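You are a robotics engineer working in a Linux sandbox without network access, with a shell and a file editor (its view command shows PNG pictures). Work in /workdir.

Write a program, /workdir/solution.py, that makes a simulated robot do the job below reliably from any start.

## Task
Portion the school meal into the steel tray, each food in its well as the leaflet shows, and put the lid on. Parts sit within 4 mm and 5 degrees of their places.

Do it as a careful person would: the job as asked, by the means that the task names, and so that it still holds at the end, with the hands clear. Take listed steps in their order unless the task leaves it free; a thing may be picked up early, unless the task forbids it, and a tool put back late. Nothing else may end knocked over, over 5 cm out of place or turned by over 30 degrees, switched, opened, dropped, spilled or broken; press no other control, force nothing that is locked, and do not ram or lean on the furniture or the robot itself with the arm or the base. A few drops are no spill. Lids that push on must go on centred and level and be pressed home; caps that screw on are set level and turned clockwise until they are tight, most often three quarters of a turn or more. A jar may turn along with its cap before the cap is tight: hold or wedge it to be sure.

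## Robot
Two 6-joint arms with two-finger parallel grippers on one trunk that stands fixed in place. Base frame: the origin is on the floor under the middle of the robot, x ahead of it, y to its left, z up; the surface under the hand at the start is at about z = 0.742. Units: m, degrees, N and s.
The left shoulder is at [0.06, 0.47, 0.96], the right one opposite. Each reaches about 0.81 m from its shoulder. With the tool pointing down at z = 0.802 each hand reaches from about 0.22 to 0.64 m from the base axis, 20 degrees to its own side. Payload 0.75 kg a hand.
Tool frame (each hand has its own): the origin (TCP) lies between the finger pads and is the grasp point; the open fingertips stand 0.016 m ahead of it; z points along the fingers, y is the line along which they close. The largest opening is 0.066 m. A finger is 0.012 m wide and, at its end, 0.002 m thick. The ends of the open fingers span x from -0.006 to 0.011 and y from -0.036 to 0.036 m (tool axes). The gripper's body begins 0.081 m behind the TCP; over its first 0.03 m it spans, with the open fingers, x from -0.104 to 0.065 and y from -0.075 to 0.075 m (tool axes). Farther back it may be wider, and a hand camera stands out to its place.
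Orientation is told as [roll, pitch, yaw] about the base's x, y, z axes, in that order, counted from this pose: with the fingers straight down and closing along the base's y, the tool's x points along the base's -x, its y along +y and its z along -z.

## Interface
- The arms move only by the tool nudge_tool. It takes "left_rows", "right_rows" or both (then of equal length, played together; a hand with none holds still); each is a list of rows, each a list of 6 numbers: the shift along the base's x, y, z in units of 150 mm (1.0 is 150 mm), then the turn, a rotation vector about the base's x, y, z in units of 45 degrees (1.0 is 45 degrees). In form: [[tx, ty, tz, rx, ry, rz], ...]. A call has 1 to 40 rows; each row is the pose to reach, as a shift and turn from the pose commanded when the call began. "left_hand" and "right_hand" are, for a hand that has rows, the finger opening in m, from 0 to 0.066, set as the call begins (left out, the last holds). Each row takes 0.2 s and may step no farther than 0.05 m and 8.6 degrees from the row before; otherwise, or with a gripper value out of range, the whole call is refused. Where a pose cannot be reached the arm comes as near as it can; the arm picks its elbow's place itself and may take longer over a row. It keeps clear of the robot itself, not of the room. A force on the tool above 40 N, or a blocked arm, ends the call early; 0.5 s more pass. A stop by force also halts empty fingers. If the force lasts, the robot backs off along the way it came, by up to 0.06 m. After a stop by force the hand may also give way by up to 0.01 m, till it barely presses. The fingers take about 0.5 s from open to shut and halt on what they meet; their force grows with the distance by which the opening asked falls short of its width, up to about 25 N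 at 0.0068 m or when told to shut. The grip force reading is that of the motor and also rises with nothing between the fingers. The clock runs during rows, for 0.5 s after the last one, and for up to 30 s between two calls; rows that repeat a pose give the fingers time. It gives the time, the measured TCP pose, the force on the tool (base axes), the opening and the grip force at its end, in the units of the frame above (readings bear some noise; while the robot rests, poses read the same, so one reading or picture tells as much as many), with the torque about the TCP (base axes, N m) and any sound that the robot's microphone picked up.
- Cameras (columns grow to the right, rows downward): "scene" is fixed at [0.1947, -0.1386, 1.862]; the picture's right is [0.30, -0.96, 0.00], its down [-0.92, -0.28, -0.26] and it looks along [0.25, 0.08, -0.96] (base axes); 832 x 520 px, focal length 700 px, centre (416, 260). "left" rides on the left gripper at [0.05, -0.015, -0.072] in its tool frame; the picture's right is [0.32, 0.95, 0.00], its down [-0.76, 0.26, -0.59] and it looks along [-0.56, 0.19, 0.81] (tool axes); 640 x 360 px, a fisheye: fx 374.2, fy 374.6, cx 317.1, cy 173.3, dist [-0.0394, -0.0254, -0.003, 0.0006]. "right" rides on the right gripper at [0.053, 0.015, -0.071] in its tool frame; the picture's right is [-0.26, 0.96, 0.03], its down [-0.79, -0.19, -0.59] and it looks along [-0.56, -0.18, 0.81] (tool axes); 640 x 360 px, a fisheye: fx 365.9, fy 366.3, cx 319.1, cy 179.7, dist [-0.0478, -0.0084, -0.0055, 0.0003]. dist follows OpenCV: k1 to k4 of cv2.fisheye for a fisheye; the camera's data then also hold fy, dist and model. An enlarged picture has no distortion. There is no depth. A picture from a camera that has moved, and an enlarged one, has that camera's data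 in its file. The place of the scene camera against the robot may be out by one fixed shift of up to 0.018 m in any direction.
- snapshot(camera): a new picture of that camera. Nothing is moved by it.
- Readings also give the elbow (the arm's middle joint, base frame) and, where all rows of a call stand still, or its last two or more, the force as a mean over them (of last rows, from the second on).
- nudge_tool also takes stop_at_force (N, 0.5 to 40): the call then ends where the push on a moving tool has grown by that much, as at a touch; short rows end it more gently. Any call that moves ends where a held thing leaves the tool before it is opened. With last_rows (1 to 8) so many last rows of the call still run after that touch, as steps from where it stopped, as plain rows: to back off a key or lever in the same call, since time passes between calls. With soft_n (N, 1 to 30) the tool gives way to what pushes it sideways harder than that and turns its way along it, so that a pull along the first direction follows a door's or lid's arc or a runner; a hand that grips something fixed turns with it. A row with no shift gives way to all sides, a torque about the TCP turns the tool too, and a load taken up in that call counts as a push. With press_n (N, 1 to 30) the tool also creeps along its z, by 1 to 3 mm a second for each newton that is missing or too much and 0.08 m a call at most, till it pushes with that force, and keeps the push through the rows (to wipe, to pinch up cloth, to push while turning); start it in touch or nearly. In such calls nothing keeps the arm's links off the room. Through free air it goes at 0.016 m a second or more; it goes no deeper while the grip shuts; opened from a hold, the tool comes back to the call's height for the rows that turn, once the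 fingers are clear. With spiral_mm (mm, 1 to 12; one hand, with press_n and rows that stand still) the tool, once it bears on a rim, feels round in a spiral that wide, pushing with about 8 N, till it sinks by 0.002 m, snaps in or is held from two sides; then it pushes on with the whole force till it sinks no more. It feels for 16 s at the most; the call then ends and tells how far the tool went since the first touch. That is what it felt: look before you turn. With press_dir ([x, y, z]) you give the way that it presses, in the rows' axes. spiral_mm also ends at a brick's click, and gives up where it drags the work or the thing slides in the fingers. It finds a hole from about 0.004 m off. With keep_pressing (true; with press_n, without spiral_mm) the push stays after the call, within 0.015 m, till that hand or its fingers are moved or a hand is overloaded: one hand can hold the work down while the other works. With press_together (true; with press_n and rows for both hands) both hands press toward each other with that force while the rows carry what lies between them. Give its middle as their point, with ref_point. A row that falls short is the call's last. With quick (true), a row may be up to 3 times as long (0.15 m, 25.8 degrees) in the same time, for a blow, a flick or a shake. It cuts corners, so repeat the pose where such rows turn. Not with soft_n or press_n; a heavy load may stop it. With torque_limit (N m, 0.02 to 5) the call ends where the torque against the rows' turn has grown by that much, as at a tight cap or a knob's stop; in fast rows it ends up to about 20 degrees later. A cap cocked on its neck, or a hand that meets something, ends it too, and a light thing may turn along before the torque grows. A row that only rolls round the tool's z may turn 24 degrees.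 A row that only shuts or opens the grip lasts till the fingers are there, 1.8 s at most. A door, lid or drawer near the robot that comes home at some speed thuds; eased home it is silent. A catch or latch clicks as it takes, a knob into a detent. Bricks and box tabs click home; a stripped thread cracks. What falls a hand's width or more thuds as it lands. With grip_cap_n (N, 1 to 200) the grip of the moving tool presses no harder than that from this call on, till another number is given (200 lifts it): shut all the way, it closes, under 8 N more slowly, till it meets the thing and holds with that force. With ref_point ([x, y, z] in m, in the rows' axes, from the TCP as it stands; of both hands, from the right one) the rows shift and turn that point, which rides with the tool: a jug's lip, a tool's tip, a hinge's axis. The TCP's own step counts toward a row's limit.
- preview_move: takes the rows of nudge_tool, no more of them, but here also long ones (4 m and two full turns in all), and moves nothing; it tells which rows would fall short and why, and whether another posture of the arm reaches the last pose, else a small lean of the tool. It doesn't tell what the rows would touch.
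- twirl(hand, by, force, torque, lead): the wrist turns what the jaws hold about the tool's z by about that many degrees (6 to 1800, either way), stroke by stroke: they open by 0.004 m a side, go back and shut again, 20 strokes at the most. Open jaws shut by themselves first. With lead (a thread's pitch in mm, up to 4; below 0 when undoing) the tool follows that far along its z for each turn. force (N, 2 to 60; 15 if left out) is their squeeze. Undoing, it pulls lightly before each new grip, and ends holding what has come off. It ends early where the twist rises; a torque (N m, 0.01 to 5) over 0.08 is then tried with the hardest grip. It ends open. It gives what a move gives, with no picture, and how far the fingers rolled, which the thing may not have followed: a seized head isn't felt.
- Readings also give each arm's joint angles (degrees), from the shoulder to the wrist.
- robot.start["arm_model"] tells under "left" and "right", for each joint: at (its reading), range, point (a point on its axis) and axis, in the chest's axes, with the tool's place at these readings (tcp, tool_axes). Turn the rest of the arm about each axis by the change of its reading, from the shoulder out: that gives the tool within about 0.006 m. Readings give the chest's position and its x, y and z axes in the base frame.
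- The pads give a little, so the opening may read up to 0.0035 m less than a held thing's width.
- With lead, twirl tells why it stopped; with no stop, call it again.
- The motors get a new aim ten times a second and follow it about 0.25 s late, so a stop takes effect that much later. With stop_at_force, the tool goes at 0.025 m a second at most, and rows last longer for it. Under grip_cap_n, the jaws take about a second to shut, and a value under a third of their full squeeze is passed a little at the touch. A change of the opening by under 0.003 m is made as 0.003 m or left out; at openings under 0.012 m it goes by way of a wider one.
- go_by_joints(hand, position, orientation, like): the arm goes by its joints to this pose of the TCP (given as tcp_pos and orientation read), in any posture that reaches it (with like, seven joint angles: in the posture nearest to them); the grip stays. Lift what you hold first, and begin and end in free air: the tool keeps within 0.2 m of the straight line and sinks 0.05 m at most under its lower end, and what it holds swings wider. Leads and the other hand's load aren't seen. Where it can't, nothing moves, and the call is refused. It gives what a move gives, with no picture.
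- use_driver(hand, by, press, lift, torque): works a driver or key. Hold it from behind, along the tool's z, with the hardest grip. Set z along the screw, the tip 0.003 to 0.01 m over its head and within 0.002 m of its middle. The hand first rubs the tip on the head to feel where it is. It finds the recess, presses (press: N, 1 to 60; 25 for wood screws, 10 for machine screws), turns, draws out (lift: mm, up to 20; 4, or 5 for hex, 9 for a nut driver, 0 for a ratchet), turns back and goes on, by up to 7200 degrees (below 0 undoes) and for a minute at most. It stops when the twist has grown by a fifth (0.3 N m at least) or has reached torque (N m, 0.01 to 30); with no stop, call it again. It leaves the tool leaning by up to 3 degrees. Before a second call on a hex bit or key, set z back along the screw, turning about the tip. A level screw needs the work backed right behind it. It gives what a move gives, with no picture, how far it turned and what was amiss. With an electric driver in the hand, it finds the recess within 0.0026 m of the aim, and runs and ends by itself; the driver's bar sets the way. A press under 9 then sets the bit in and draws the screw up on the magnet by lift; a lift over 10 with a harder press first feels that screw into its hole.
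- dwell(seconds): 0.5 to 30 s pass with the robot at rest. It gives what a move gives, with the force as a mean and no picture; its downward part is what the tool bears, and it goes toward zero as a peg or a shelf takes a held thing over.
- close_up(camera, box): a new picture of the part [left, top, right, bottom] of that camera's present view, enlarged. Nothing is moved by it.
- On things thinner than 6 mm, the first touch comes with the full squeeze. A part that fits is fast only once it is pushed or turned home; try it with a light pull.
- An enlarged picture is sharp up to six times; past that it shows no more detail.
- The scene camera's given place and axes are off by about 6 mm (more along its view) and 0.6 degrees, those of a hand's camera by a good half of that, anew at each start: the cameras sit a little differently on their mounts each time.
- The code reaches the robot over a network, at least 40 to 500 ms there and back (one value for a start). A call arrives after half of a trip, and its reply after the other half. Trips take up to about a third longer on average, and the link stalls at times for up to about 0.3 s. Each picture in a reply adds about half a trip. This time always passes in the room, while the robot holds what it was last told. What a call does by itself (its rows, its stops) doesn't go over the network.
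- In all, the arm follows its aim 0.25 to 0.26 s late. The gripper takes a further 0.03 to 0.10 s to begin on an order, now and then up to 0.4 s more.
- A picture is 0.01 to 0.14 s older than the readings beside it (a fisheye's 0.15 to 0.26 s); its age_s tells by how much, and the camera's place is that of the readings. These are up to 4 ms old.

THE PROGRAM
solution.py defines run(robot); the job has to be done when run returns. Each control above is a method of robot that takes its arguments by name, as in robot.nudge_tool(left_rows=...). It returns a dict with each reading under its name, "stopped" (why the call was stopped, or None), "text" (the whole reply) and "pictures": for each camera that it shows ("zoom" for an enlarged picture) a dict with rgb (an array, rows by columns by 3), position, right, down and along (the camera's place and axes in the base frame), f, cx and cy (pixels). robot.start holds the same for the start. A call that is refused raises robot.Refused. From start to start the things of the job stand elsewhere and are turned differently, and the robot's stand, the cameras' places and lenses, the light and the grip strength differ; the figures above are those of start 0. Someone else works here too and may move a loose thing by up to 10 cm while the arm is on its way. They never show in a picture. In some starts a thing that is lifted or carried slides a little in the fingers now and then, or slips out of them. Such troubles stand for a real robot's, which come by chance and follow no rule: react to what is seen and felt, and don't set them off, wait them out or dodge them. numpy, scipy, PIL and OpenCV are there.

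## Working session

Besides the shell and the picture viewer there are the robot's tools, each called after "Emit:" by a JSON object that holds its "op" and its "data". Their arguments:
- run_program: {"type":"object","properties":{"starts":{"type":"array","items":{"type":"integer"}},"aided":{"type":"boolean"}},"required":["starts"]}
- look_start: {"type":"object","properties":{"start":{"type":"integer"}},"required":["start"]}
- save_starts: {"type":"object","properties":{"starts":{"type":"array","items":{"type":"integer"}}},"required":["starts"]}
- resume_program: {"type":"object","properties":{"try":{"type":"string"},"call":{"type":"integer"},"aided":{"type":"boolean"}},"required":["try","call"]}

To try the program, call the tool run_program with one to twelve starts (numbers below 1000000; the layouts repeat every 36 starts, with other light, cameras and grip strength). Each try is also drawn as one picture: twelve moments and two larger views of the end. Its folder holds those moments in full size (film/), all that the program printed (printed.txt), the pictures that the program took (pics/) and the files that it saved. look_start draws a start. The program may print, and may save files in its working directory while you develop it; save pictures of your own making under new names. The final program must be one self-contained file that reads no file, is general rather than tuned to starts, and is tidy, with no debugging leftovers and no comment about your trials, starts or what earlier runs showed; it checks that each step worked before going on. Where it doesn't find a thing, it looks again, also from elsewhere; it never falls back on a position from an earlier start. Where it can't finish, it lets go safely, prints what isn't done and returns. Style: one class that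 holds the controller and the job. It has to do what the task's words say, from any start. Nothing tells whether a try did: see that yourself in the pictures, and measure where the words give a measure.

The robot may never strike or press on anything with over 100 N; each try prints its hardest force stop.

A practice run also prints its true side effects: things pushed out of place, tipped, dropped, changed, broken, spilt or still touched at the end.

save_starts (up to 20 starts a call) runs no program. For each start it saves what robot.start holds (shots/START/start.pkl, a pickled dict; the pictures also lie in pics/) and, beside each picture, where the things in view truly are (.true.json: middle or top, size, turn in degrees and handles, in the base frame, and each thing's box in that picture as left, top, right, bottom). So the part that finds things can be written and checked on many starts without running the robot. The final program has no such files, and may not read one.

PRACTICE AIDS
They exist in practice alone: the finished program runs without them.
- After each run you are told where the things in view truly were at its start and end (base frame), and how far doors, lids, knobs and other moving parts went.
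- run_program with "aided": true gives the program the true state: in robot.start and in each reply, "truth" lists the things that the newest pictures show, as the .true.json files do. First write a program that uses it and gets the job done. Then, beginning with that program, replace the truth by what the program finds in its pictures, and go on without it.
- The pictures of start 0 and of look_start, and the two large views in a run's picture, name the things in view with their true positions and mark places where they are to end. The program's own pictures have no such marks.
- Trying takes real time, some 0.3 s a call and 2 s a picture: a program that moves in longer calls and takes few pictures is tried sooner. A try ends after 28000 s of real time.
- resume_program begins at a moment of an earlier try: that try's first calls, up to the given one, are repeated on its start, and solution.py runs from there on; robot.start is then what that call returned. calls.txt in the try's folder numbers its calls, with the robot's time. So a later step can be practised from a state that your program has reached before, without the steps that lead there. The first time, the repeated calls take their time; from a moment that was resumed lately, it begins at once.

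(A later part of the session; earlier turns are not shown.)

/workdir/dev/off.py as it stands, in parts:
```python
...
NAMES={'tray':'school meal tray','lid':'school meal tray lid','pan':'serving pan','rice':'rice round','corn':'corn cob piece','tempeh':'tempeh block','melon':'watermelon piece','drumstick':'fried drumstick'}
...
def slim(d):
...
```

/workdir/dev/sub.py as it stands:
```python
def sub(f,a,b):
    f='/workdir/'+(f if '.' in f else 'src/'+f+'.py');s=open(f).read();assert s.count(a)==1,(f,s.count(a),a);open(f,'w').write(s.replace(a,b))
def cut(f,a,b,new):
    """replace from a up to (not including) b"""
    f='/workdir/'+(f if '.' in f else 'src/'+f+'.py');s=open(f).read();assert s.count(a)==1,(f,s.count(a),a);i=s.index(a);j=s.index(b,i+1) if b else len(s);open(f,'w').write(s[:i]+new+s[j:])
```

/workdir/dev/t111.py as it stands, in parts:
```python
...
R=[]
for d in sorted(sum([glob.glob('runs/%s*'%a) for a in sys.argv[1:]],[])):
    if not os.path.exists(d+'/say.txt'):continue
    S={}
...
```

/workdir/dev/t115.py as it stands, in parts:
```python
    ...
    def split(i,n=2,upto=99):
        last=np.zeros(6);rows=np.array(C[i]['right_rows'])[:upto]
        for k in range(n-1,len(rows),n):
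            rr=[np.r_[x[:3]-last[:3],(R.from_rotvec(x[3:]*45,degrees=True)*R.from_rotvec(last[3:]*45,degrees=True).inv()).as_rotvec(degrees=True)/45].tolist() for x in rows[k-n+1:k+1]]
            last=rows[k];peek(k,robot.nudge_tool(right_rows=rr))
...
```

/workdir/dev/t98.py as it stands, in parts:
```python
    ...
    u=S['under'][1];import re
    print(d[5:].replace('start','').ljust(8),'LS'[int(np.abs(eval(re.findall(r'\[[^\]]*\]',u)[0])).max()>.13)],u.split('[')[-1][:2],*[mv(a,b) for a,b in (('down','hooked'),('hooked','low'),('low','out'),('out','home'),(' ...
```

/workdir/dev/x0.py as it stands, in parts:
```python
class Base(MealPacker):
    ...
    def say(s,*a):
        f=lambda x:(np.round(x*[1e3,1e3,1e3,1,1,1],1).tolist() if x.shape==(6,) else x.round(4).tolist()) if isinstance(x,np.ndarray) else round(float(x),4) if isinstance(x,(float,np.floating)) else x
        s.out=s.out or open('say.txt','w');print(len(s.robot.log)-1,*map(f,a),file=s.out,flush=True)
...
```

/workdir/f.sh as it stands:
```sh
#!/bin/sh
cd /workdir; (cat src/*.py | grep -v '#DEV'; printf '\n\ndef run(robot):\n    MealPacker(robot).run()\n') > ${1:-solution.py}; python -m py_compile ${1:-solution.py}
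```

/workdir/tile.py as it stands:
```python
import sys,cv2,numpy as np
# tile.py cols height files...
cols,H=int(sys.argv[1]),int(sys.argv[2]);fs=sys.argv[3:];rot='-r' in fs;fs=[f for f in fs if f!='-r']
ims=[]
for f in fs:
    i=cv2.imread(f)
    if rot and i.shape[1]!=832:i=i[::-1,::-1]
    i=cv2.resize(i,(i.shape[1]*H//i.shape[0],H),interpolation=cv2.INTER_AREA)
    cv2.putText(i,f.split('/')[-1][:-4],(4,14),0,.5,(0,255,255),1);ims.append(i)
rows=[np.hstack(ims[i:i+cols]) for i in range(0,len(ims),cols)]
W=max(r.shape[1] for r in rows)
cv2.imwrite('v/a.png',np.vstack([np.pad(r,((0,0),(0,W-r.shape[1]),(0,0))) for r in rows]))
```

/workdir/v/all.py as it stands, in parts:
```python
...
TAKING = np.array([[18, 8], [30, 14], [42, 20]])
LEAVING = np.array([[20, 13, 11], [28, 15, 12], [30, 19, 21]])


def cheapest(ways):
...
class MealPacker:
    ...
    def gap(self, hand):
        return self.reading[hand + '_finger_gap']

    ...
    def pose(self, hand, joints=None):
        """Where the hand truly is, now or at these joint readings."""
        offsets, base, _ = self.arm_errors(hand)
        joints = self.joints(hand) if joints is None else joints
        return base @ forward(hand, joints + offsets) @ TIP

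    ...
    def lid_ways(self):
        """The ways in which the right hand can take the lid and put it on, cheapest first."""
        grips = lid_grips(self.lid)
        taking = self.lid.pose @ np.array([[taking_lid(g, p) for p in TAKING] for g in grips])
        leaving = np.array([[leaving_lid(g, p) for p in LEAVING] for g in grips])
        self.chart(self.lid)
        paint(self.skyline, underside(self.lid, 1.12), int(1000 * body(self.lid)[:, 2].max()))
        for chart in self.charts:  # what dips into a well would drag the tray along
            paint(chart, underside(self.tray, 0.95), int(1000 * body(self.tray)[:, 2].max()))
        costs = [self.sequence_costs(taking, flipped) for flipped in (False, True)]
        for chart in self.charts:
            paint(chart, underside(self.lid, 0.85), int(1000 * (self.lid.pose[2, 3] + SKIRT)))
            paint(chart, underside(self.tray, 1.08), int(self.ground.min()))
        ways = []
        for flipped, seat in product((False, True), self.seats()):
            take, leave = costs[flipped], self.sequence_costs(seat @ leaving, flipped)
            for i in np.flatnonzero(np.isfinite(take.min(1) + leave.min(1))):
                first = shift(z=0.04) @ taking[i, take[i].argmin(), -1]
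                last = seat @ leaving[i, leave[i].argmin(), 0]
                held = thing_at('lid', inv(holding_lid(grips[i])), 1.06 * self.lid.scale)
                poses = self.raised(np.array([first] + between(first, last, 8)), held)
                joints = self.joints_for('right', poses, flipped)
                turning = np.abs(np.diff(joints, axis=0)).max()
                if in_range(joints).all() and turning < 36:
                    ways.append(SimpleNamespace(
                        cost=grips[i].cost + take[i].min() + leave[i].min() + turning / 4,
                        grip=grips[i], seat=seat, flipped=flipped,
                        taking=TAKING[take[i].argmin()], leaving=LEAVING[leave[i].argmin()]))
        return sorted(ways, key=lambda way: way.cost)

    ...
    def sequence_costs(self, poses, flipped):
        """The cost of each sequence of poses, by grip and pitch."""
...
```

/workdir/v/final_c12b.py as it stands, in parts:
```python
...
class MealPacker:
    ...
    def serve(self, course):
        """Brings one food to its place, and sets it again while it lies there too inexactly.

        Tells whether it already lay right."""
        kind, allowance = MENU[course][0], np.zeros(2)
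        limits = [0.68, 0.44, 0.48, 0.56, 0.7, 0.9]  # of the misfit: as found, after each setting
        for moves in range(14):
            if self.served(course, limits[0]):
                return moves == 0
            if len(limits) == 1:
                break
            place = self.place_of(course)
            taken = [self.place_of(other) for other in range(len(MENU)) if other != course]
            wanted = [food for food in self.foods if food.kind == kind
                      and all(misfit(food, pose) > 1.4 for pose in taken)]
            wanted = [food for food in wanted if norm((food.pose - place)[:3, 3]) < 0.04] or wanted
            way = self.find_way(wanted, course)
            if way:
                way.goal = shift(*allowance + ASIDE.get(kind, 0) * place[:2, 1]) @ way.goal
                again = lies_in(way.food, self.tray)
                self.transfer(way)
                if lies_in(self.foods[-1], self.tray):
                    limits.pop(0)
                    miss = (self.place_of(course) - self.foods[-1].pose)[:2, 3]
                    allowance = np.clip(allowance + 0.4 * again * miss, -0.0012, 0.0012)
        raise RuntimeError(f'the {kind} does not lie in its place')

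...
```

```bash
cd /workdir; ls runs/076_start819/pics | grep -i "zoom\|right" | head; python dev/tile.py 2 640 $(ls runs/076_start819/pics/*zoom*.png) 2>&1 | tail -1; ls tile.py dev/tile.py 2>/dev/null; grep -n "def finger_points" -A12 src/*.py
```

```text
703_zoom.json
703_zoom.png
724_zoom.json
724_zoom.png
python3.13: can't open file '/workdir/dev/tile.py': [Errno 2] No such file or directory
tile.py
src/a_head.py:152:def finger_points(opening, side, depths):
src/a_head.py-153-    """Corners of one finger's cross sections at these distances from its tip."""
src/a_head.py-154-    depth, edge, outer = grid(depths, (-1, 1), (0, 1))
src/a_head.py-155-    return np.c_[edge * (0.0052 + 0.24 * depth) - 0.04 * depth,
src/a_head.py-156-                 side * (opening / 2 + 0.04 * depth + outer * (0.002 + 0.29 * depth)), -depth]
src/a_head.py-157-
src/a_head.py-158-
src/a_head.py-159-def project(view, points):
src/a_head.py-160-    local = carry(inv(view.pose), points)
src/a_head.py-161-    return view.centre + view.focal * local[..., :2] / np.maximum(local[..., 2:], 1e-3)
src/a_head.py-162-
src/a_head.py-163-
src/a_head.py-164-def rays(view, pixels):
```

View /workdir/v/a.png

```text
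The path /workdir/v/a.png does not exist. Please provide a valid path.
```

```bash
cd /workdir && python tile.py 2 640 $(ls runs/076_start819/pics/*zoom*.png) 2>&1 | tail -1; ls -la v/a.*
```

```text
-rw-r--r-- 1 agent agent 1446314 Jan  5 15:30 v/a.png
```

View /workdir/v/a.png

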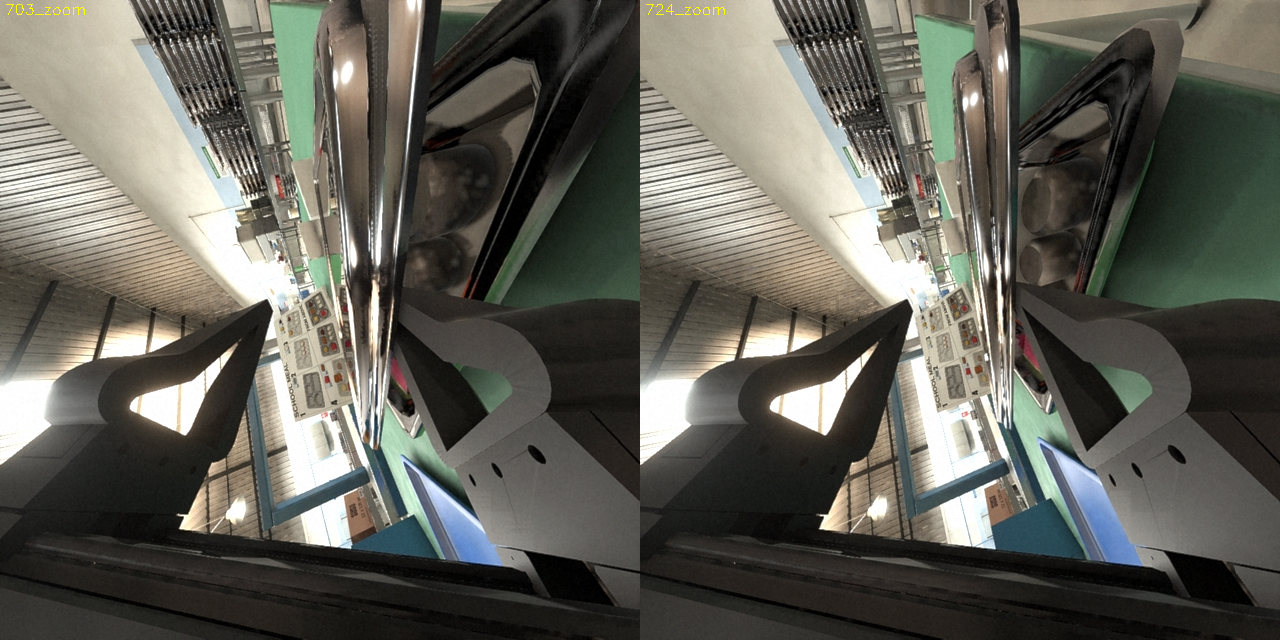

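```bash
cd /workdir/dev && grep -n "def lazy" -A16 off.py && grep -n "def peek" -A14 x*.py | head -30
```

```text
73:def lazy(d):
74-    """(m, L, X, view(call)) without decoding all pictures"""
75-    D=pickle.load(open(d+'/log.pkl','rb'));L=D['log']
76-    f=Fake();f.start=unpack(L[0][2]);m=MealPacker(f);m.say=m.note=lambda *a:None;m.errors=D['errors']
77-    X=[(c,SimpleNamespace(**a),SimpleNamespace(**b)) for c,a,b in D.get('extra') or []]
78-    def view(i):
79-        m.reading=next(e[2] for e in L[i::-1] if not isinstance(e[2],str) and 'left_tcp_pos' in e[2])
80-        f.next=unpack(L[i][2]);v=m.picture(L[i][1]['camera'],(0,0.1),1);v.call=i;v.truth=L[i][2].get('truth');return v
81-    m.pics=[i for i,e in enumerate(L) if e[0]=='close_up']
82-    if len(m.errors)!=len(ERROR_SIZE):
83-        m.errors=0*ERROR_SIZE
84-        if not os.path.exists(d+'/err.npy'):m.solve_errors([view(i) for i in m.pics[:24]]);np.save(d+'/err.npy',m.errors)
85-        m.errors=np.load(d+'/err.npy')
86-    m.balance_colours([view(i) for i in m.pics[:24]])
87-    return m,L,X,view
88-def tthing(v,kind,sc):
89-    return [thing_at(kind,level(*x['centre'],x['yaw']+YAW0.get(kind,0))@shift(z=-half_size(thing_at(kind,np.eye(4),sc))[2]/2),sc) for x in v.truth if x['name']==NAMES[kind]]
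x0.py:24:    def peek(s,tag):
x0.py-25-        if 'truth' not in s.robot.start:return
x0.py-26-        s.look('scene',middle_of(s.tray),.24);l,t=s.tpose(s.lid),s.tpose(s.tray)
x0.py-27-        if l is None or t is None:return
x0.py-28-        rel=difference(np.eye(4),inv(t)@l);rel[5]=wrap(rel[5],180);rel[3]=s.true(s.lid)['tilt']
x0.py-29-        s.say(tag,rel,'tray',difference(s.tray.pose,s.G@t))
x0.py-30-    def survey(s):
x0.py-31-        s.say('survey');super().survey()
x0.py-32-        if not hasattr(s,'saved'):s.saved=1;_pk.dump({k:v for k,v in vars(s).items() if k not in('robot','charts','skyline','extra','out')},open('world.pkl','wb'))
x0.py-33-    def persist(s,step,tries):
x0.py-34-        def f():
x0.py-35-            try:step()
x0.py-36-            except Exception as e:s.say('TROUBLE',repr(e),[(x.name,x.lineno) for x in _tb.extract_tb(e.__traceback__)][1:]);raise
x0.py-37-        return super().persist(f,tries)
```

```bash
cd /workdir/dev && grep -n "s.G\b" x0.py | head -3; cat > t117.py <<'E'
"""true bite (distance of the near skirt from the fingertip) at 'hooked' and 'low'"""
from off import *
import re
out=[]
for d in sorted(sum([glob.glob('runs/%s*'%a) for a in sys.argv[1:]],[])):
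    S={}
    for l in open(d+'/say.txt'):
        p=l.split()
        if p[1] in('under','hooked','low','rim','out'):S[p[1]]=int(p[0]),l
    if len(S)<5:continue
    D=slim(d);L=D['log']
    m=object.__new__(MealPacker);m.errors=D['errors']
    u=S['under'][1];side='LS'[int(np.abs(eval(re.findall(r'\[[^\]]*\]',u)[0])).max()>.13)]
    hd,roll=u.split(']')[1].split()[:2];row=[]
    for k in('hooked','low','rim'):
        i=S[k][0];m.reading=next(e[2] for e in L[i::-1] if not isinstance(e[2],str) and 'left_tcp_pos' in e[2])
        T={x['name']:x for x in L[i][2]['truth']}
        if NAMES['lid'] not in T or NAMES['tray'] not in T:row.append('-');continue
        l,t=T[NAMES['lid']],T[NAMES['tray']]
        P=m.pose('right');low=-P[:3,1]*np.sign(P[2,1]);tip=P[:3,3]+low*m.gap('right')/2
        ins=[np.array([np.cos(a),np.sin(a),0]) for a in np.radians(l['yaw']+np.arange(4)*90)]
        j=max((0,2) if side=='L' else (1,3),key=lambda j:ins[j]@P[:3,2]);n=ins[j];th=np.radians(l['tilt'])
        half=sorted(t['size'][:2])[side=='S']/2+.005
        edge=np.array(l['centre'])-n*(half*np.cos(th)+.0075*np.sin(th))
        off=np.subtract(l['centre'],t['centre'])
        row.append('%2.0f t%2d o%2.0f/%2.0f'%(1e3*(tip-edge)@n/(P[:3,2]@n),l['tilt'],1e3*off@n,1e3*np.cross(off,n)[2]))
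    out.append(' '.join([side+u.split('[')[-1][:2],d[5:].replace('start','').ljust(8),hd.rjust(3),roll.rjust(3),' | '.join(row)]))
print('\n'.join(sorted(out)))
E
python t117.py 039 040 042 043 044 045 050 051 052
```

```text
21:            if guess.kind=='tray' and view is None:s.G=shift(*(seen.pose-p)[:3,3])
22:            e=difference(seen.pose,p if s.G is None else s.G@p);e[5]=wrap(yaw_of(p)-yaw_of(seen.pose),PERIOD[guess.kind])*(PERIOD[guess.kind]>15);e[3:5]=s.true(guess)['tilt'],0
29:        s.say(tag,rel,'tray',difference(s.tray.pose,s.G@t))
L20 039_295    0 180 49 t16 o 4/-2 | 26 t 5 o-1/-1 | 14 t 5 o-1/-2
L20 039_297    0   0 37 t16 o 4/-0 | 15 t 5 o-1/ 1 |  2 t 4 o-2/ 2
L20 043_522   30 180 55 t14 o 3/ 2 | 31 t 6 o-1/ 3 | -2 t 0 o 0/ 0
L20 044_526    0   0 50 t15 o 4/-3 | 31 t 6 o-0/-3 | 17 t 5 o-1/-2
L20 045_537  -15   0 48 t16 o 4/-0 | 27 t 5 o-1/-2 |  1 t 4 o-1/-3
L20 045_538   15 180 50 t16 o 4/-1 | 26 t 6 o-1/ 2 | -3 t 0 o-0/ 1
L20 045_545   30 180 40 t16 o 4/ 2 | 15 t 5 o-1/ 2 | -12 t 3 o-2/ 3
L20 050_577  -15 180 43 t15 o 3/-1 | 24 t 6 o-1/-2 | -4 t 0 o-1/-2
L20 050_605  -30   0 54 t15 o 3/ 1 | 32 t 5 o-1/-3 |  3 t 0 o-2/-3
L20 051_581   30 180 44 t15 o 3/ 1 | 16 t 5 o-1/ 2 | -18 t 0 o-1/ 1
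L20 052_657    0   0 38 t15 o 4/-1 | 19 t 6 o-1/-1 |  4 t 5 o-1/ 1
L20 052_666   30 180 60 t15 o 3/ 2 | 32 t 6 o-1/ 2 |  4 t 4 o-1/ 3
L28 039_314  -30   0 51 t17 o 4/ 2 | 26 t 8 o-0/-3 | -3 t 5 o-1/-2
L28 040_318  -30 180 45 t17 o 5/-0 | 22 t 7 o-1/-3 | -10 t 0 o 1/-3
L28 042_12   -15   0 43 t17 o 9/ 2 | 18 t 6 o 3/ 2 | -10 t 0 o 2/ 0
L28 044_524  -15   0 54 t18 o 4/-0 | 30 t 7 o-1/-2 |  5 t 5 o-1/-2
L28 045_535   15 180 43 t17 o 5/ 3 | 22 t 7 o-1/ 2 | -5 t 4 o-1/ 2
L28 051_577   30 180 45 t17 o 6/-2 | 12 t 6 o 5/ 3 | -14 t 2 o 4/ 2
L30 039_305    0   0 48 t20 o 7/-1 | 26 t 9 o 3/ 1 | -2 t 2 o 4/ 0
L30 042_35    15 180 52 t22 o 8/ 4 | 20 t10 o 8/ 4 | -8 t 2 o10/ 6
L30 045_536    0   0 49 t21 o 7/-3 | 23 t 9 o 4/-2 | -0 t 0 o-1/-2
L30 045_540   15   0 46 t20 o 7/-0 | 25 t 9 o10/-0 | -2 t 2 o10/-0
L30 050_576   45   0 51 t18 o 6/-2 | 30 t11 o 1/ 3 | -2 t 0 o-2/ 2
L30 050_581   15   0 42 t21 o 8/ 0 | 15 t 9 o 0/ 1 | -10 t 0 o-1/ 3
L30 051_612   15   0 47 t20 o 6/-0 | 29 t 9 o 0/ 1 |  2 t 0 o-1/ 2
L30 052_612   30   0 45 t19 o 7/ 4 | 15 t 8 o 8/ 5 | -21 t 2 o 8/ 6
S20 039_290  -15   0 48 t15 o 5/ 1 | 26 t 5 o-1/ 1 | -0 t 3 o-1/-1
S20 039_302    0 180 54 t16 o 4/-2 | 31 t 4 o-1/-0 | 15 t 4 o-1/-2
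S20 040_301   15   0 46 t14 o 4/-2 | 23 t 4 o-1/ 1 |  0 t 3 o-2/ 1
S20 040_303   15   0 52 t16 o 6/ 2 | 29 t 4 o-1/ 1 |  3 t 3 o-1/ 1
S20 040_316   15   0 49 t16 o 6/-2 | 27 t 5 o-1/ 1 |  1 t 4 o-1/ 2
S20 042_299  -15 180 46 t15 o11/-2 | 18 t 4 o 3/-7 | -6 t 3 o 1/-7
S20 043_2    -15 180 51 t14 o 8/-5 | 26 t 5 o 2/-9 |  2 t 3 o 1/-9
S20 043_510    0   0 50 t16 o 5/-1 | 26 t 4 o-1/-2 | 13 t 4 o-2/-1
S20 044_523    0   0 44 t16 o 5/-2 | 27 t 4 o-0/-3 | 15 t 4 o-1/-1
S20 044_528   15   0 52 t16 o 5/ 1 | 33 t 4 o-1/ 3 |  6 t 3 o-1/ 3
S20 051_631   15   0 50 t16 o 6/ 3 | 31 t 4 o 0/ 3 |  6 t 3 o-1/ 3
S20 052_649    0   0 57 t16 o 6/-3 | 34 t 4 o-0/-3 | 20 t 4 o-2/-1
S20 052_675    0   0 46 t16 o 5/ 1 | 30 t 5 o-1/ 1 | 14 t 4 o-1/-0
S28 042_27   -15   0 52 t18 o 7/ 2 | 24 t 5 o 7/-2 | -3 t 1 o 4/ 0
S28 042_400    0   0 53 t19 o 8/ 9 | 31 t 5 o-0/ 9 |  4 t 3 o-1/ 9
S28 043_512   15 180 49 t17 o 7/-1 | 18 t 4 o 4/ 3 | -11 t 1 o 4/ 1
S28 043_514    0   0 45 t18 o 7/ 3 | 23 t 5 o 0/ 2 | -2 t 4 o-1/ 2
S28 044_527    0   0 52 t19 o 7/-2 | 31 t 6 o 2/-2 |  6 t 4 o 0/-1
S28 051_620   15 180 49 t17 o 7/ 1 | 20 t 5 o-0/ 2 | -6 t 0 o-1/ 2
S28 051_646    0   0 50 t18 o 7/-1 | 30 t 6 o 1/-0 |  4 t 4 o-1/-1
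S28 052_620   15 180 49 t17 o 7/-1 | 20 t 5 o-0/ 3 | -6 t 0 o-1/ 3
S30 043_507    0   0 52 t23 o12/-1 | 23 t 7 o 4/ 1 | -3 t 1 o 4/-1
S30 050_597  -15   0 49 t21 o10/-3 | 18 t 7 o 6/-4 | -10 t 1 o 7/ 0
S30 050_601    0   0 45 t23 o13/-3 | 17 t 7 o 5/-2 | -5 t 0 o 1/-2
```

```bash
cd /workdir; python dev/t115.py 'O=np.array([-.64,.77,0])
move("h",(0,0,0),n=3,right_hand=0.02)
for k in range(5):move(k,4*O+[0,0,1.4],n=2)
move("w",(0,0,0),n=3,right_hand=0.066)
move(None,[0,0,-3])
for k in range(4):move(k,[0,0,-4.5],3*A,n=3)
move("r",20*O,n=7)
move("r",30*O,n=7)'
```

```text
(no output)
```

Emit:
{"op": "resume_program", "data": {"try": "060_start819", "call": 643, "aided": true}}

```text
start 819: the program ran to its end; ended at 1835 s after 27 calls; force stops 0; side effects: none; picture: runs/077_start819/film.png
truly, at the start (base frame, m): school meal tray middle [0.529, -0.293, 0.768], turned 138.0 degrees; rice round middle [0.416, 0.17, 0.767], turned -166.0 degrees; rice round middle [0.399, 0.114, 0.767], turned 76.0 degrees; rice round middle [0.415, 0.025, 0.767], turned -172.0 degrees; tempeh block middle [0.489, 0.212, 0.757], turned -161.0 degrees; tempeh block middle [0.482, 0.129, 0.757], turned 134.0 degrees; fried drumstick middle [0.59, 0.098, 0.764], turned 105.0 degrees; corn cob piece middle [0.532, 0.064, 0.766], turned -62.0 degrees; watermelon piece middle [0.573, 0.207, 0.761], turned -99.0 degrees; school meal tray lid middle [0.559, -0.555, 0.8], turned -13.0 degrees; serving pan middle [0.508, 0.128, 0.755], turned -78.0 degrees
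truly, at the end (base frame, m): school meal tray middle [0.457, -0.252, 0.768], turned 131.0 degrees; school meal tray lid middle [0.45, -0.258, 0.795], turned -48.0 degrees; serving pan middle [0.51, 0.13, 0.755], turned -79.0 degrees; lid stand middle [0.572, -0.539, 0.772], turned -102.0 degrees
h T 457 -256 130 L 3 -7 58 -1 19
0 T 457 -256 130 L 4 -7 58 -1 19
1 T 457 -256 130 L 4 -7 58 -1 19
2 T 457 -256 130 L 4 -7 59 -1 20
3 T 457 -256 130 L 4 -7 58 -1 20
4 T 457 -256 130 L 4 -7 59 -1 20
w T 457 -256 130 L 3 -5 48 -1 14
0 T 457 -252 131 L -2 -6 46 1 11
1 T 457 -252 131 L -3 -6 43 0 9
2 T 457 -252 131 L -4 -4 41 0 8
3 T 457 -252 131 L -6 -4 40 0 7
r T 457 -252 131 L -7 -6 27 1 1
r T 457 -252 131 L -7 -6 27 1 1
```

```bash
cd /workdir; ./f.sh; cat dev/t16.py; cat src/f_slide.py; cat dev/w.py | head -50
```

```text
"""offline dry run of the planning on saved starts"""
from w import *
def dry(m):
    o=[];m.pan_home=m.pan.pose;g=[thing_at(t.kind,t.pose,t.scale) for t in (m.pan,m.tray)]
    def slide(v,p):
        c,h,_=m.slide_grip(v,p);d=difference(v.pose,p[-1]);o.append('%s(%.0f,%.0f,%.0f %s%.0f)'%(v.kind.upper(),d[0]*1e3,d[1]*1e3,d[5],h[0],c));m.relocate(v,p[-1])
    def transfer(w):
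        was=w.food.pose;m.foods.remove(w.food);m.foods.append(w.food);w.food.pose=w.goal
        o.append(('%s%s%.0f'%(w.food.kind[0],'' if w.hand=='right' else 'L',w.cost)) if lies_in(w.food,m.tray) else '>%s%.0f'%(w.food.kind[0],w.cost))
    m.slide,m.transfer,m.survey,m.refind,m.find_in_pan=slide,transfer,lambda:0,lambda *a:0,lambda:None
    try:
        m.portion();m.return_pan()
        if m.lid_cost()>120:m.improve(m.tray,m.slide_paths(m.tray,TRAY_TURNS),0,m.lid_cost)
    except RuntimeError as e:o.append('FAIL '+str(e))
    return o
if __name__=='__main__':
  for n in list(map(int,sys.argv[1:])) or range(36):
    m=shot_world(n);t0=time.time()
    paint(m.table_top,np.vstack([underside(t,1.15) for t in (m.pan,m.tray)]+[np.c_[np.argwhere(m.table_top[::10,::10])/100+MAP_CORNER,np.zeros(int(m.table_top[::10,::10].sum()))]]),1)
    print(n,*dry(m),'%.0fs'%(time.time()-t0),end=' ')
    import resource;W=m.lid_ways();print('lid',len(W),*[round(w.cost) for w in W[:8:7]],flush=True)

    # ------------------------------------------------------------------ sliding tray and pan

    def slide_paths(self, vessel, yaws, *ignored):
        """Staying put and all clear ways along which a vessel can slide, as rows of poses.

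        The tray may pass under the lid's overhang, and keeps out of the pan's home."""
        self.chart(vessel, self.lid, *self.foods, *ignored)
        blocked = (grown(self.charts[-1], 3) > self.ground.min()).astype(np.uint8)
        if vessel is self.tray:
            blocked[grown(self.ground, 28) > self.ground.min()] = 1
            paint(blocked, underside(thing_at('pan', self.pan_home, self.pan.scale), 1.03), 1)
        on_the_way, rim = blocked.copy(), rim_of(vessel)
        paint(blocked, underside(self.lid, 1.06), 1)
        paint(on_the_way, underside(self.lid, 0.9), 1)
        paint(on_the_way, underside(vessel, 1.03), 0)
        paths, share = [[[vessel.pose] * 8]], np.linspace(0.125, 1, 8)
        for yaw, late in product(yaws, (1, 3)):
            x, y = grid(SLIDES, SLIDES)
            ends = shift(x, y) @ vessel.pose @ turn('z', yaw)
            clear = (self.table_top[cells(carry(ends, 0.7 * rim))].all(1)
                     & ~blocked[cells(carry(ends, rim))].any(1))
            ways = (shift(np.outer(x[clear], share), np.outer(y[clear], share)) @ vessel.pose
                    @ turn('z', yaw * share ** late))
            paths.append(ways[~on_the_way[cells(carry(ways, rim))].any((1, 2))])
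        return np.concatenate(paths)

    def slide_costs(self, vessel, paths):
        """The cost of each path by its length, its turn and its end's overhang at the edge."""
        change = inv(vessel.pose) @ paths[:, -1]
        borne = self.table_top[cells(carry(paths[:, -1], 0.9 * rim_of(vessel)))].mean(1)
        length, spin = norm(change[:, :3, 3], axis=1), np.abs(yaw_of(change))
        return 150 * length + 0.2 * spin + 100 * (1 - borne)

    def slide_grip(self, vessel, path):
        """Cost, hand and grip of the best way to draw a vessel along a path."""
        grips, cost = vessel_grips(vessel)
        move, arm = difference(vessel.pose, path[-1]), (vessel.pose @ grips - vessel.pose)[:, :3, 3]
        heading = move[:3] / (norm(move[:3]) + 0.01)
        cost = (cost + 300 * norm(np.cross(arm, heading)[:, 2:], axis=1)
                + 5 * abs(move[5]) * norm(arm[:, :2], axis=1) + 150 * np.maximum(-arm @ heading, 0))
        self.chart(vessel)
        ways = []
        for hand in HANDS:
            poses = np.array([vessel.pose, path[3], path[-1]])[:, None] @ grips
            steady = np.abs(np.diff(self.joints_for(hand, poses), axis=0)).max((0, 2)) < 120
            total = np.where(steady, cost + self.effort(hand, poses, 0.035).max(0), np.inf)
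            ways.append((total.min(), hand, grips[total.argmin()]))
        return min(ways, key=lambda way: way[0])

    def slide(self, vessel, path):
        cost, hand, grip = self.slide_grip(vessel, path)
        self.say('slide', vessel.kind, hand, cost, difference(vessel.pose, path[-1]), grip[:3, 3]) #DEV
        if not np.isfinite(cost):
            raise RuntimeError(f'no hold was found on the {vessel.kind}')
        self.chart()
        self.park(OTHER[hand])
        self.travel(hand, vessel.pose @ grip, opening=0.035)
        self.confirm(vessel, [self.look('scene', middle_of(vessel), 0.21), self.picture(hand)])
        self.settle(hand, vessel.pose @ grip, 0.002)
        self.set_fingers(hand, 0, hold=4, grip_cap_n=200)
        self.say('pinch', self.gap(hand), self.reading[hand + '_contact_force']) #DEV
        if not 0.001 < self.gap(hand) < 0.025:
            raise RuntimeError(f'the {vessel.kind} is not between the fingers')
        self.glide(hand, *path @ grip, step=0.008)
        self.say('slid', self.gap(hand), self.reading[hand + '_contact_force']) #DEV
        self.set_fingers(hand, 0.035)
        self.glide(hand, shift(z=0.05) @ self.pose(hand))
        self.relocate(vessel, path[-1])
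        self.refind('left' if vessel is self.pan else 'right', vessel)

    def reach_costs(self, food, things, moves):
        """For each hand, the least cost of gripping a food among things, after each move of all."""
        grips, widths, cost = food_grips(food)
        chart, hands = relief(self.ground.min(), things), (food.pose @ grips).reshape(-1, 4, 4)
        charts, count = [grown(chart, margin) for margin in MARGINS], grips.shape[1]
        cost = np.repeat(cost, count) + crowding(charts, hands, np.repeat(widths + 0.005, count))
        wrists, cost = wrist_of(hands[cost < 70]), cost[cost < 70]
        return np.hstack([[np.min(stretch(hand, carry(part, wrists), 0.006) + cost, 1, initial=300)
                           for hand in HANDS] for part in in_parts(moves, 100)])

    def serving_costs(self, poses, courses):
        """For each pose of the tray, the cost to the right hand of putting these courses in."""
        meal = [thing_at(kind, self.place_of(course), self.tray.scale)
                for course, (kind, *_) in enumerate(MENU)]
        return sum(self.reach_costs(meal[i], [self.tray] + meal[:i], poses @ inv(self.tray.pose))[1]
                   for i in courses)

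    def fetching_costs(self, poses, wanted=()):
        """For each pose of the pan, the cost of getting its food to the right hand."""
        pan = self.pan
        spots = carry(poses, 0.7 * rim_of(pan))
        left, right = (norm((spots - SHOULDER[hand])[..., :2], axis=2) for hand in HANDS)
        relay = 12 + (np.maximum(np.maximum(left, right).min(1) - 0.585, 0) / 0.009) ** 2
        foods, total = [food for food in self.foods if lies_in(food, pan)], np.zeros(len(poses))
        for food in foods:
            left, right = self.reach_costs(food, [pan] + [f for f in foods if f is not food],
                                           poses @ inv(pan.pose))
            weight = 1 / len(wanted) if food in wanted else 0.3
            total += weight * np.minimum(right, 0.5 * left + relay)
        return total

    def improve(self, vessel, paths, costs, further_cost, count=30):
        """Slides a vessel along the best of these paths, unless that is to stay; tells if it did.

        further_cost rates things as they stand, and is asked for the most promising places."""
        home, ways = vessel.pose, []
        costs = costs + self.slide_costs(vessel, paths) + 15 * (np.arange(len(paths)) > 0)
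        while len(ways) < count and costs.min() < cheapest(ways).cost - 10:
            i = costs.argmin() if ways else 0
            cost = costs[i] + (0.5 * self.slide_grip(vessel, paths[i])[0] if i else 0)
            if cost < cheapest(ways).cost:
                self.relocate(vessel, paths[i, -1])
                cost += min(further_cost(), 500)
                self.relocate(vessel, home)
            ways.append(SimpleNamespace(cost=cost, path=paths[i]))
            change = inv(paths[i, -1]) @ paths[:, -1]
            alike = (norm(change[:, :3, 3], axis=1) < 0.025) & (np.abs(yaw_of(change)) < 11)
            costs[alike if i else 0] = np.inf
        self.say('improve', vessel.kind, len(paths), len(ways), ways[0].cost, cheapest(ways).cost) #DEV
        if cheapest(ways) is not ways[0]:
            self.slide(vessel, cheapest(ways).path)
        return cheapest(ways) is not ways[0]

    def place_tray(self):
        """Moves the tray if it is ill placed for filling, for the pan to come within reach, or for
        the lid; tells whether it did."""
        tray = self.tray
        pans = self.slide_paths(self.pan, PAN_TURNS, tray)
        fetching = self.fetching_costs(pans[:, -1]) + self.slide_costs(self.pan, pans)
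        rims = carry(pans[:, -1], rim_of(self.pan))

        def further_cost():
            reach = np.abs(carry(inv(tray.pose), rims)[..., :2])
            apart = np.any(reach > half_size(tray)[:2] + 0.016, 2).all(1)
            return np.min(fetching[apart], initial=fetching[0]) - fetching.min() + self.lid_cost()
        paths = self.slide_paths(tray, TRAY_TURNS)
        served = sum(lies_in(food, tray) for food in self.foods)
        costs = self.serving_costs(paths[:, -1], range(served, len(MENU))) + np.zeros(len(paths))
        has_room = np.any(np.abs(paths[1:, -1] - tray.pose).max((1, 2)) < 1e-6)
        costs[0] += -10 if has_room or served else 75
        return self.improve(tray, paths, costs, further_cost, 40)
"""offline worlds from the saved starts"""
from off import *
import json
def shot_world(n):
    f=Fake();f.start=pickle.load(open(f'shots/{n}/start.pkl','rb'));m=MealPacker(f)
    T={}
    for g in glob.glob(f'shots/{n}/pics/*.true.json'):
        for t in json.load(open(g))['things']:T[(t['name'],tuple(t['centre']))]=t
    K={v:k for k,v in NAMES.items()};T=list(T.values());sc=[t for t in T if t['name']==NAMES['tray']][0]['size'][1]/.285
    for t in T:
        k=K.get(t['name'])
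        if k is None:continue
        th=thing_at(k,true_pose(k,t),sc if k!='pan' else t['size'][0]/.288)
        if k in COLOUR:m.foods.append(th)
        else:setattr(m,k,th)
    m.table=m.tray.pose[2,3];c=f.start['pictures']['scene']
    v=SimpleNamespace(camera='scene',raw=np.asarray(c['rgb']),stated=m.stated_pose(c),focal=c['f'],centre=np.array([c['cx'],c['cy']]),limbs=m.limbs('left')+m.limbs('right'));m.develop(v)
    m.table_top,m.ground=map_table([v],m.table,[m.tray,m.pan,m.lid]);m.chart();m.say=m.note=lambda *a:None
    return m
def pic(m,ghost=(),hands=(),txt=''):
    m.chart();im=np.clip((m.charts[2]-m.ground.min())*3+60*m.table_top+20,0,255).astype(np.uint8);im=cv2.cvtColor(im,cv2.COLOR_GRAY2RGB)
    for t in ghost:cv2.polylines(im,[cv2.convexHull(np.c_[cells(body(t))[::-1]])],True,(255,255,0),4)
    for h,c in zip(hands,[(255,0,0),(0,255,255)]*9):dots(im,np.c_[cells(carry(h,hand_points(WIDE)))[::-1]],c,6)
    for h in HANDS:cv2.circle(im,[int(x) for x in cells(SHOULDER[h])[::-1]],660,(0,160,255),3)
    im=cv2.resize(im[1150:200:-1,1750:250:-1],None,fx=.17,fy=.17,interpolation=cv2.INTER_AREA);cv2.putText(im,txt,(4,20),0,.6,(255,128,0),2);return im
if __name__=='__main__':show([pic(shot_world(n),txt=str(n)) for n in range(36)],6)
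def run_world(d,call):
    """world of a run, with things at their true places at that call"""
    D=slim(d);L=D['log'];f=Fake();f.start=L[0][2];m=MealPacker(f);vars(m).update(pickle.load(open(d+'/world.pkl','rb')));m.say=m.note=lambda *a:None
    T={};K={v:k for k,v in NAMES.items()};first=None
    for n,kw,r in L[:call+1]:
        if isinstance(r,str):continue
        if 'left_tcp_pos' in r:m.reading=r
        for k in K:
            c=[x for x in r.get('truth',[]) if x['name']==k]
            if len(c)>=len(T.get(k,[0])):T[k]=c
        first=first or T.get(NAMES['tray'])
    G=shift(*(m.tray.pose-true_pose('tray',first[0]))[:3,3]);m.foods=[]
    for name,c in T.items():
        for t in c:
            k=K[name];p=G@true_pose(k,t)
            if k in COLOUR:m.foods.append(thing_at(k,p,m.tray.scale))
            else:v=getattr(m,k);v.pose=p@turn('z',180*(k!='tray' and abs(yaw_of(inv(v.pose)@p))>90))
    m.chart();return m
```

```bash
cd /workdir && grep -n "def effort" -A22 src/e_job.py && head -12 dev/off.py | cut -c1-200 && cd dev && cat > e_.py <<'E'
from sub import *
sub('g_lid',"""            take, leave = costs[flipped], self.sequence_costs(seat @ leaving, flipped)
""","""            take, leave = costs[flipped], self.sequence_costs(seat @ leaving, flipped)
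            leave[:, -1] += STEEP
""")
sub('c_plan',"""LEAVING = np.array([[20, 13, 11], [28, 15, 12], [30, 19, 21]])
""","""LEAVING = np.array([[20, 13, 11], [28, 15, 12], [30, 19, 21]])
STEEP = 90  # the added cost of the last style: a lid let down from so far may jam and jolt the tray
""")
E
python e_.py; sed -i "s/\*\[round(w.cost) for w in W\[:8:7\]\]/*['%s%d:%.0f'%('LS'[int(w.grip.across>.25)],w.leaving[0],w.cost) for w in W[:8:7]]/" t16.py; cd ..; ./b.sh x5; cd dev; (timeout 560 python t16.py 0 27 17 35 32 > ../v/d1.txt & timeout 560 python t16.py 5 3 21 25 > ../v/d2.txt; wait); cat ../v/d1.txt ../v/d2.txt
```

```text
172:    def effort(self, hand, poses, openings, flipped=False):
173-        """The cost of each hand pose, by the arm's posture and by nearness to things on the map."""
174-        joints = self.joints_for(hand, poses, flipped)
175-        wrists = wrist_of(inv(self.arm_errors(hand)[1]) @ poses)
176-        cost = stretch(hand, wrists) + np.abs(joints[..., 5]) / 200
177-        able = np.isfinite(cost) & in_range(joints) & (np.abs(joints[..., 4]) > 10)
178-        openings = np.broadcast_to(openings, able.shape)
179-        cost[able] += crowding(self.charts, poses[able], openings[able])
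180-        return np.where(able, cost + self.wariness(hand, joints), np.inf)
181-
182-    def transfers(self, hand, food, start, ends):
183-        """The best way to take a food from a pose to each of several others."""
184-        grips, widths, cost = food_grips(food)
185-        openings = widths + 0.005
186-        taking = cost[:, None] + self.effort(hand, start @ grips, openings)
187-        rows = np.argsort(taking.min(1))[:70]
188-        putting = self.effort(hand, np.array(ends)[:, None, None] @ grips[rows], openings[rows])
189-        ways = []
190-        for end, costs in zip(ends, putting + taking[rows].min(1)[:, None]):
191-            row, last = np.unravel_index(costs.argmin(), costs.shape)
192-            grip = grips[rows[row], taking[rows[row]].argmin()]
193-            ways.append(SimpleNamespace(hand=hand, food=food, cost=costs.min(), grip=grip,
194-                                        width=widths[rows[row], 0],
"""offline helpers: load(run dir) -> (packer with calibration, views, log)"""
import sys,glob,pickle,time,os
os.chdir('/workdir')
exec(compile(''.join(open(f).read() for f in sorted(glob.glob('src/*.py'))),'/workdir/v/all.py','exec'))
open('v/all.py','w').write(''.join(open(f).read() for f in sorted(glob.glob('src/*.py'))))
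np.set_printoptions(precision=2,suppress=True,linewidth=170)
def unpack(r):return dict(r,pictures={k:dict(c,rgb=cv2.imdecode(c['rgb'],1)) for k,c in r['pictures'].items()})
class Fake:
    Refused=KeyError
    def close_up(s,**kw):return s.next
def load(d,pick=None):
    D=pickle.load(open(d+'/log.pkl','rb'));L=D['log'];f=Fake();f.start=unpack(L[0][2]);m=MealPacker(f);m.say=m.note=lambda *a:None;m.errors=D['errors'];V=[];m.extra=D.get('extra')
0 TRAY(-58,18,-10 r2) r19 >r22 r10 >r22 r10 cL9 PAN(-47,-27,8 l41) >d52 d40 >m35 m23 tL11 tL2 PAN(47,27,-8 l25) TRAY(9,27,-0 l10) 73s lid 15 L28:105 L28:177
27 TRAY(-71,27,-5 r2) r2 r11 >r14 r2 >c18 c5 >d52 d34 >m37 m25 >t30 t17 >t15 t2 43s lid 55 L20:12 L20:22
17 TRAY(0,18,-73 r5) >r31 r19 PAN(-71,-47,16 l23) >r14 r2 >r14 r2 cL5 >d50 d38 >m37 m24 >t30 t17 >t15 t2 PAN(71,47,-16 l39) 108s lid 78 L28:58 L28:62
35 TRAY(0,-0,43 r2) r0 r7 >r13 r1 >c17 c4 PAN(-37,18,0 l1) >d49 d34 >m22 m10 >t21 t9 >t14 t1 PAN(37,-18,0 l20) 56s lid 98 L20:7 L20:8
32 TRAY(0,98,-16 r2) rL2 r4 rL5 c17 PAN(0,-18,8 l29) >d47 d34 >m42 m28 >t29 t17 >t15 t2 54s lid 78 L28:11 L28:19
5 TRAY(47,37,43 r2) r0 r0 r4 c4 PAN(-27,-0,-8 l19) >d55 d33 m4 t8 >t13 t0 PAN(27,0,8 l31) 35s lid 20 L20:13 L20:40
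3 TRAY(-47,-27,0 r2) r1 r6 >r17 r5 c4 >d47 d34 >m31 m9 >t21 t9 t11 47s lid 118 L20:14 L20:21
21 r0 r1 >r12 r0 c9 >d40 d27 >m21 m8 >t21 t9 >t13 t1 47s lid 20 S28:63 S28:73
25 TRAY(27,18,28 r3) r0 r4 >r12 r0 c4 PAN(-18,58,0 l0) >d49 d34 >m21 m9 >t21 t9 >t13 t1 PAN(18,-58,0 r9) 34s lid 30 S28:59 S28:68
```

```bash
cd /workdir; for d in runs/04[2-5]* runs/05[0-2]*; do grep " under " $d/say.txt | awk -v d=${d#runs/} '{s=s" "int($3)"+"int($4)} END{printf "%s:%s; ", substr(d,10), s}'; done; echo; cd dev; python t117.py 045 | grep 540; grep -n "825" ends.txt; python score.py - < ends.txt | head -40 | cut -c1-100
```

```text
12: 12+19 17+0 17+0; 2: 4+11 4+5 5+11 5+2 6+11 6+0 17+12 17+0 18+11 18+0 23+10 23+1; 27: 18+14 18+1; 299: 8+30 8+0; 35: 37+15 42+0 42+0; 400: 11+20 11+0; 2: 4+11 4+1; 507: 12+21 41+9 41+0; 510: 2+30 13+10 4+3 4+3; 512: 25+21 25+0; 514: 18+20 18+0; 522: 7+24 23+0 23+0; 523: 24+33 24+36; 524: 23+30 31+0 31+0; 526: 10+24 39+49 39+36; 527: 10+30 12+4 12+1; 528: 8+30 8+0; 535:; 535: 32+28 32+0; 536: 24+28 27+67 27+67; 537: 6+30 23+23 23+23; 538: 12+21 29+19 29+12; 540: 74+41 126+12 126+0; 545: 24+30 24+0; 576: 95+49 110+7 110+0; 577: 45+31 29+22 29+31 45+31 50+14 50+7; 581: 34+30 44+15 44+6; 597: 28+30 28+1; 601: 24+30 24+1; 605: 2+30 25+72 25+61; 577: 36+58 36+18; 581: 19+30 24+0 24+0; 612: 83+27 83+5; 620: 13+30 13+9; 631: 12+30 45+0 8+22 8+1; 646: 9+30 9+14; 612: 67+59 187+7 115+20 115+20; 620: 16+33 22+23 16+5 16+5; 649: 10+23 10+30 10+0; 657: 5+30 35+3 35+0; 666: 7+22 18+3 18+0; 675: 14+45 32+27 32+7; 
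L30 045_540   15   0 46 t20 o 7/-0 | 25 t 9 o10/-0 | -2 t 2 o10/-0
34:825 398 -134 92; r 392 -92; r 345 -97; r 298 -99; t 398 -185 1; t 400 -183 3; d 315 -187 -177; c 487 -176; m 477 -90 93; l 397 -135 -88
720 sc1.004 r0.3 r1.5 r1.3 t2.5/1 t1.9/1 d1.4/1 c2.4 m2.0/0 l1.0/0 t[0.  2.5] c[2.2 0.9]
727 sc1.014 r1.4 r1.8 r1.2 t0.7/1 t0.8/1 d0.6/3 c2.8 m1.1/1 l1.4/0 c[-2.7 -0.7]
734 sc1.011 r2.2 r1.6 r0.3 t0.2/1 t1.2/2 d2.5/2 c3.6 m1.2/0 l2.8/0 r[-1.6  1.6] d[2.4 0.6] c[1.  3.4
741 sc0.986 r0.5 r0.4 r1.0 t1.8/1 t1.8/1 d1.8/2 c3.2 l3.2/0 c[-1.8 -2.7] l[-1.1 -3. ]
748 sc0.961 r2.1 r1.2 r1.5 t0.7/2 t2.4/2 d1.7/1 c2.3 m1.6/1 l1.0/1 t[ 1.8 -1.6] c[0.3 2.2]
755 sc0.986 r0.9 r2.3 r1.4 t0.5/1 t1.4/1 m0.1/0 l1.4/0 r[ 2.2 -0.8]
757 sc0.982 r1.4 r2.0 r2.3 t1.7/0 t1.0/3 d1.4/3 c0.6 m1.1/1 l1.4/1 r[1.2 1.9]
762 sc0.972 r0.5 r0.7 r1.4 t1.4/2 t1.4/2 d1.3/1 c1.7 m1.8/2 l1.4/1
767 sc0.996 r0.5 r0.8 r1.5 t1.8/0 t0.7/2 d1.8/0 c0.7 m0.0/0 l1.4/0
772 sc0.986 r1.4 r3.0 r1.8 t1.0/1 t0.6/1 d1.3/1 c1.8 m0.2/1 l3.2/0 r[2.8 0.8] l[-2.2 -2.3]
779 sc0.961 r1.3 r0.8 r1.0 t1.4/2 t1.8/1 d0.8/1 c2.0 m0.6/0 l2.0/0
786 sc1.000 r0.8 r0.7 r0.6 t0.8/0 t0.7/1 d0.5/0 m1.4/0 l2.8/0 l[-2.8 -0.5]
794 sc0.961 r1.3 r2.6 r1.7 t1.7/3 t1.5/2 d2.3/1 c1.3 m1.1/1 l1.0/0 r[2.5 0.3] d[1.6 1.7]
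795 sc0.961 r3.2 r2.7 r1.0 t2.1/1 t0.8/2 d2.0/3 c1.6 m0.8/1 l2.2/0 r[0.3 3.2] r[1.5 2.3] l[-1.8  1.3
796 sc1.004 r1.0 r1.5 r1.1 t1.9/1 t2.7/1 d2.1/2 c0.2 m2.0/1 l2.2/0 t[-2.4  1.3] l[-1.  2.]
797 sc1.035 r1.9 r1.8 r2.4 t0.4/0 t1.0/0 d1.0/1 c0.6 m0.1/0 l2.2/1 r[1.3 2. ] l[ 2.2 -0.4]
800 sc0.975 r0.8 r1.5 r1.0 t0.4/1 t2.1/1 d1.1/0 c0.8 m1.2/0 l2.2/0 l[ 0.2 -2.2]
801 sc0.979 r2.3 r2.8 r1.3 t2.8/2 t0.7/2 d0.1/0 m1.4/1 l1.0/0 r[-1.3  1.9] r[1.8 2.2] t[1.1 2.6]
802 sc1.000 r1.5 r0.6 r2.3 t2.2/1 t1.6/1 d0.7/1 c1.0 l2.2/0 r[-2.1  1. ] l[0.8 2.1]
804 sc1.039 r0.7 r0.6 r2.2 t0.2/2 t1.6/1 d1.8/1 m2.0/0 l1.0/1
805 sc0.996 r1.1 r1.0 t0.8/1 t1.9/2 d0.4/0 c0.9 m1.3/1 l1.4/0
807 sc1.039 r1.9 r2.2 r0.9 t1.6/0 t2.8/1 d2.2/2 c0.8 m1.9/1 l2.0/0 r[-1.8  1.4] t[-2.8 -0. ]
809 sc1.007 r1.4 r1.5 r2.0 t1.0/1 t1.8/2 d2.5/0 c0.4 m1.7/1 l2.8/0 d[ 1.  -2.4] l[-2.3 -1.7]
810 sc1.011 r1.9 r2.3 r1.6 t0.9/2 d1.6/1 m1.6/1 l3.0/0 r[-0.8 -2.2] l[-2.8  1. ]
812 sc1.000 r1.2 r1.1 t1.2/1 t3.1/0 d1.6/2 c4.0 m2.7/1 l0.0/0 t[-3.1 -0.6] c[-3.9 -1. ] m[-2.  -1.7]
814 sc1.011 r0.8 r0.6 r1.0 t0.0/1 t1.0/0 d1.6/0 c1.5 m0.3/1 l2.2/0 l[-1.8 -1.4]
816 sc1.000 r2.9 r1.4 r1.3 t0.9/1 t1.3/0 d1.7/2 c1.3 m1.9/1 l1.4/0 r[0.2 2.9]
817 sc0.986 r0.9 r1.0 r0.8 t1.7/1 t0.8/0 c1.0 m0.7/1 l2.2/0 l[ 1.3 -1.8]
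818 sc1.011 r1.8 r1.4 r1.4 t2.1/1 t0.9/1 d1.8/2 c1.5 m0.9/0 l1.4/0
819 sc1.007 r3.3 r3.7 r2.4 t4.4/5 t3.5/5 d1.1/2 c8.3 m1.3/6 l3.0/0 r[-0.5  3.3] r[-3.7 -0.3] r[-2.2 
821 sc0.986 r0.5 r1.5 r0.7 t1.3/1 t1.1/0 d1.5/1 m0.6/1 l1.4/1
823 sc1.018 r3.4 r1.5 r2.5 t2.5/0 t2.6/1 d1.9/2 c1.0 m1.4/1 l1.4/1 r[1.3 3.1] r[-0.3  2.4] t[0.6 2.4
824 sc1.004 r1.0 r1.2 r2.3 t2.1/1 t1.3/0 d0.4/2 c2.5 m1.5/1 l2.8/0 r[-1.3 -1.9] c[-1.4 -2. ] l[-1.6 
825 sc0.986 r0.4 r3.1 r3.8 t2.5/1 t0.8/1 d2.8/1 c4.6 m0.8/1 l1.4/0 r[0.8 3. ] r[1.9 3.3] t[1.3 2.2] 
847 sc0.989 r2.1 r0.7 r1.1 t2.0/1 t0.8/2 d2.3/1 c1.2 m0.4/1 l1.0/0 d[ 1.4 -1.8]
rice 103 [0.1 0.3 0. ] [1.2 1.2 0. ]
corn 29 [-0.4  0.3  0. ] [1.3 2.1 0. ]
tempeh 69 [-0.1  0.6 -1.1] [1.1 1.1 1.1]
melon 33 [-0.6 -0.1  0.6] [0.7 0.9 1.2]
drumstick 33 [-0.2  0.   1.2] [1.1 1.2 1. ]
```

```bash
cd /workdir/dev && cat > e_.py <<'E'
from sub import *
sub('c_plan',"""STEEP = 90  # the added cost of the last style: a lid let down from so far may jam and jolt the tray
""","""STEEP = 70  # the added cost of the last style: let go so steeply, the lid may slide and jam
""")
sub('h_run',"limits = [0.68, 0.44,","limits = [0.6, 0.44,")
E
python e_.py; cd ..; cat f.sh; ./f.sh; cp -r src v/src_c13a; cp solution.py v/final_c13a.py; diff v/final_c12b.py solution.py
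```

```text
#!/bin/sh
cd /workdir; (cat src/*.py | grep -v '#DEV'; printf '\n\ndef run(robot):\n    MealPacker(robot).run()\n') > ${1:-solution.py}; python -m py_compile ${1:-solution.py}
617a618
> STEEP = 70  # the added cost of the last style: let go so steeply, the lid may slide and jam
1704a1706
>             leave[:, -1] += STEEP
1913c1915
<         limits = [0.68, 0.44, 0.48, 0.56, 0.7, 0.9]  # of the misfit: as found, after each setting
---
>         limits = [0.6, 0.44, 0.48, 0.56, 0.7, 0.9]  # of the misfit: as found, after each setting
```

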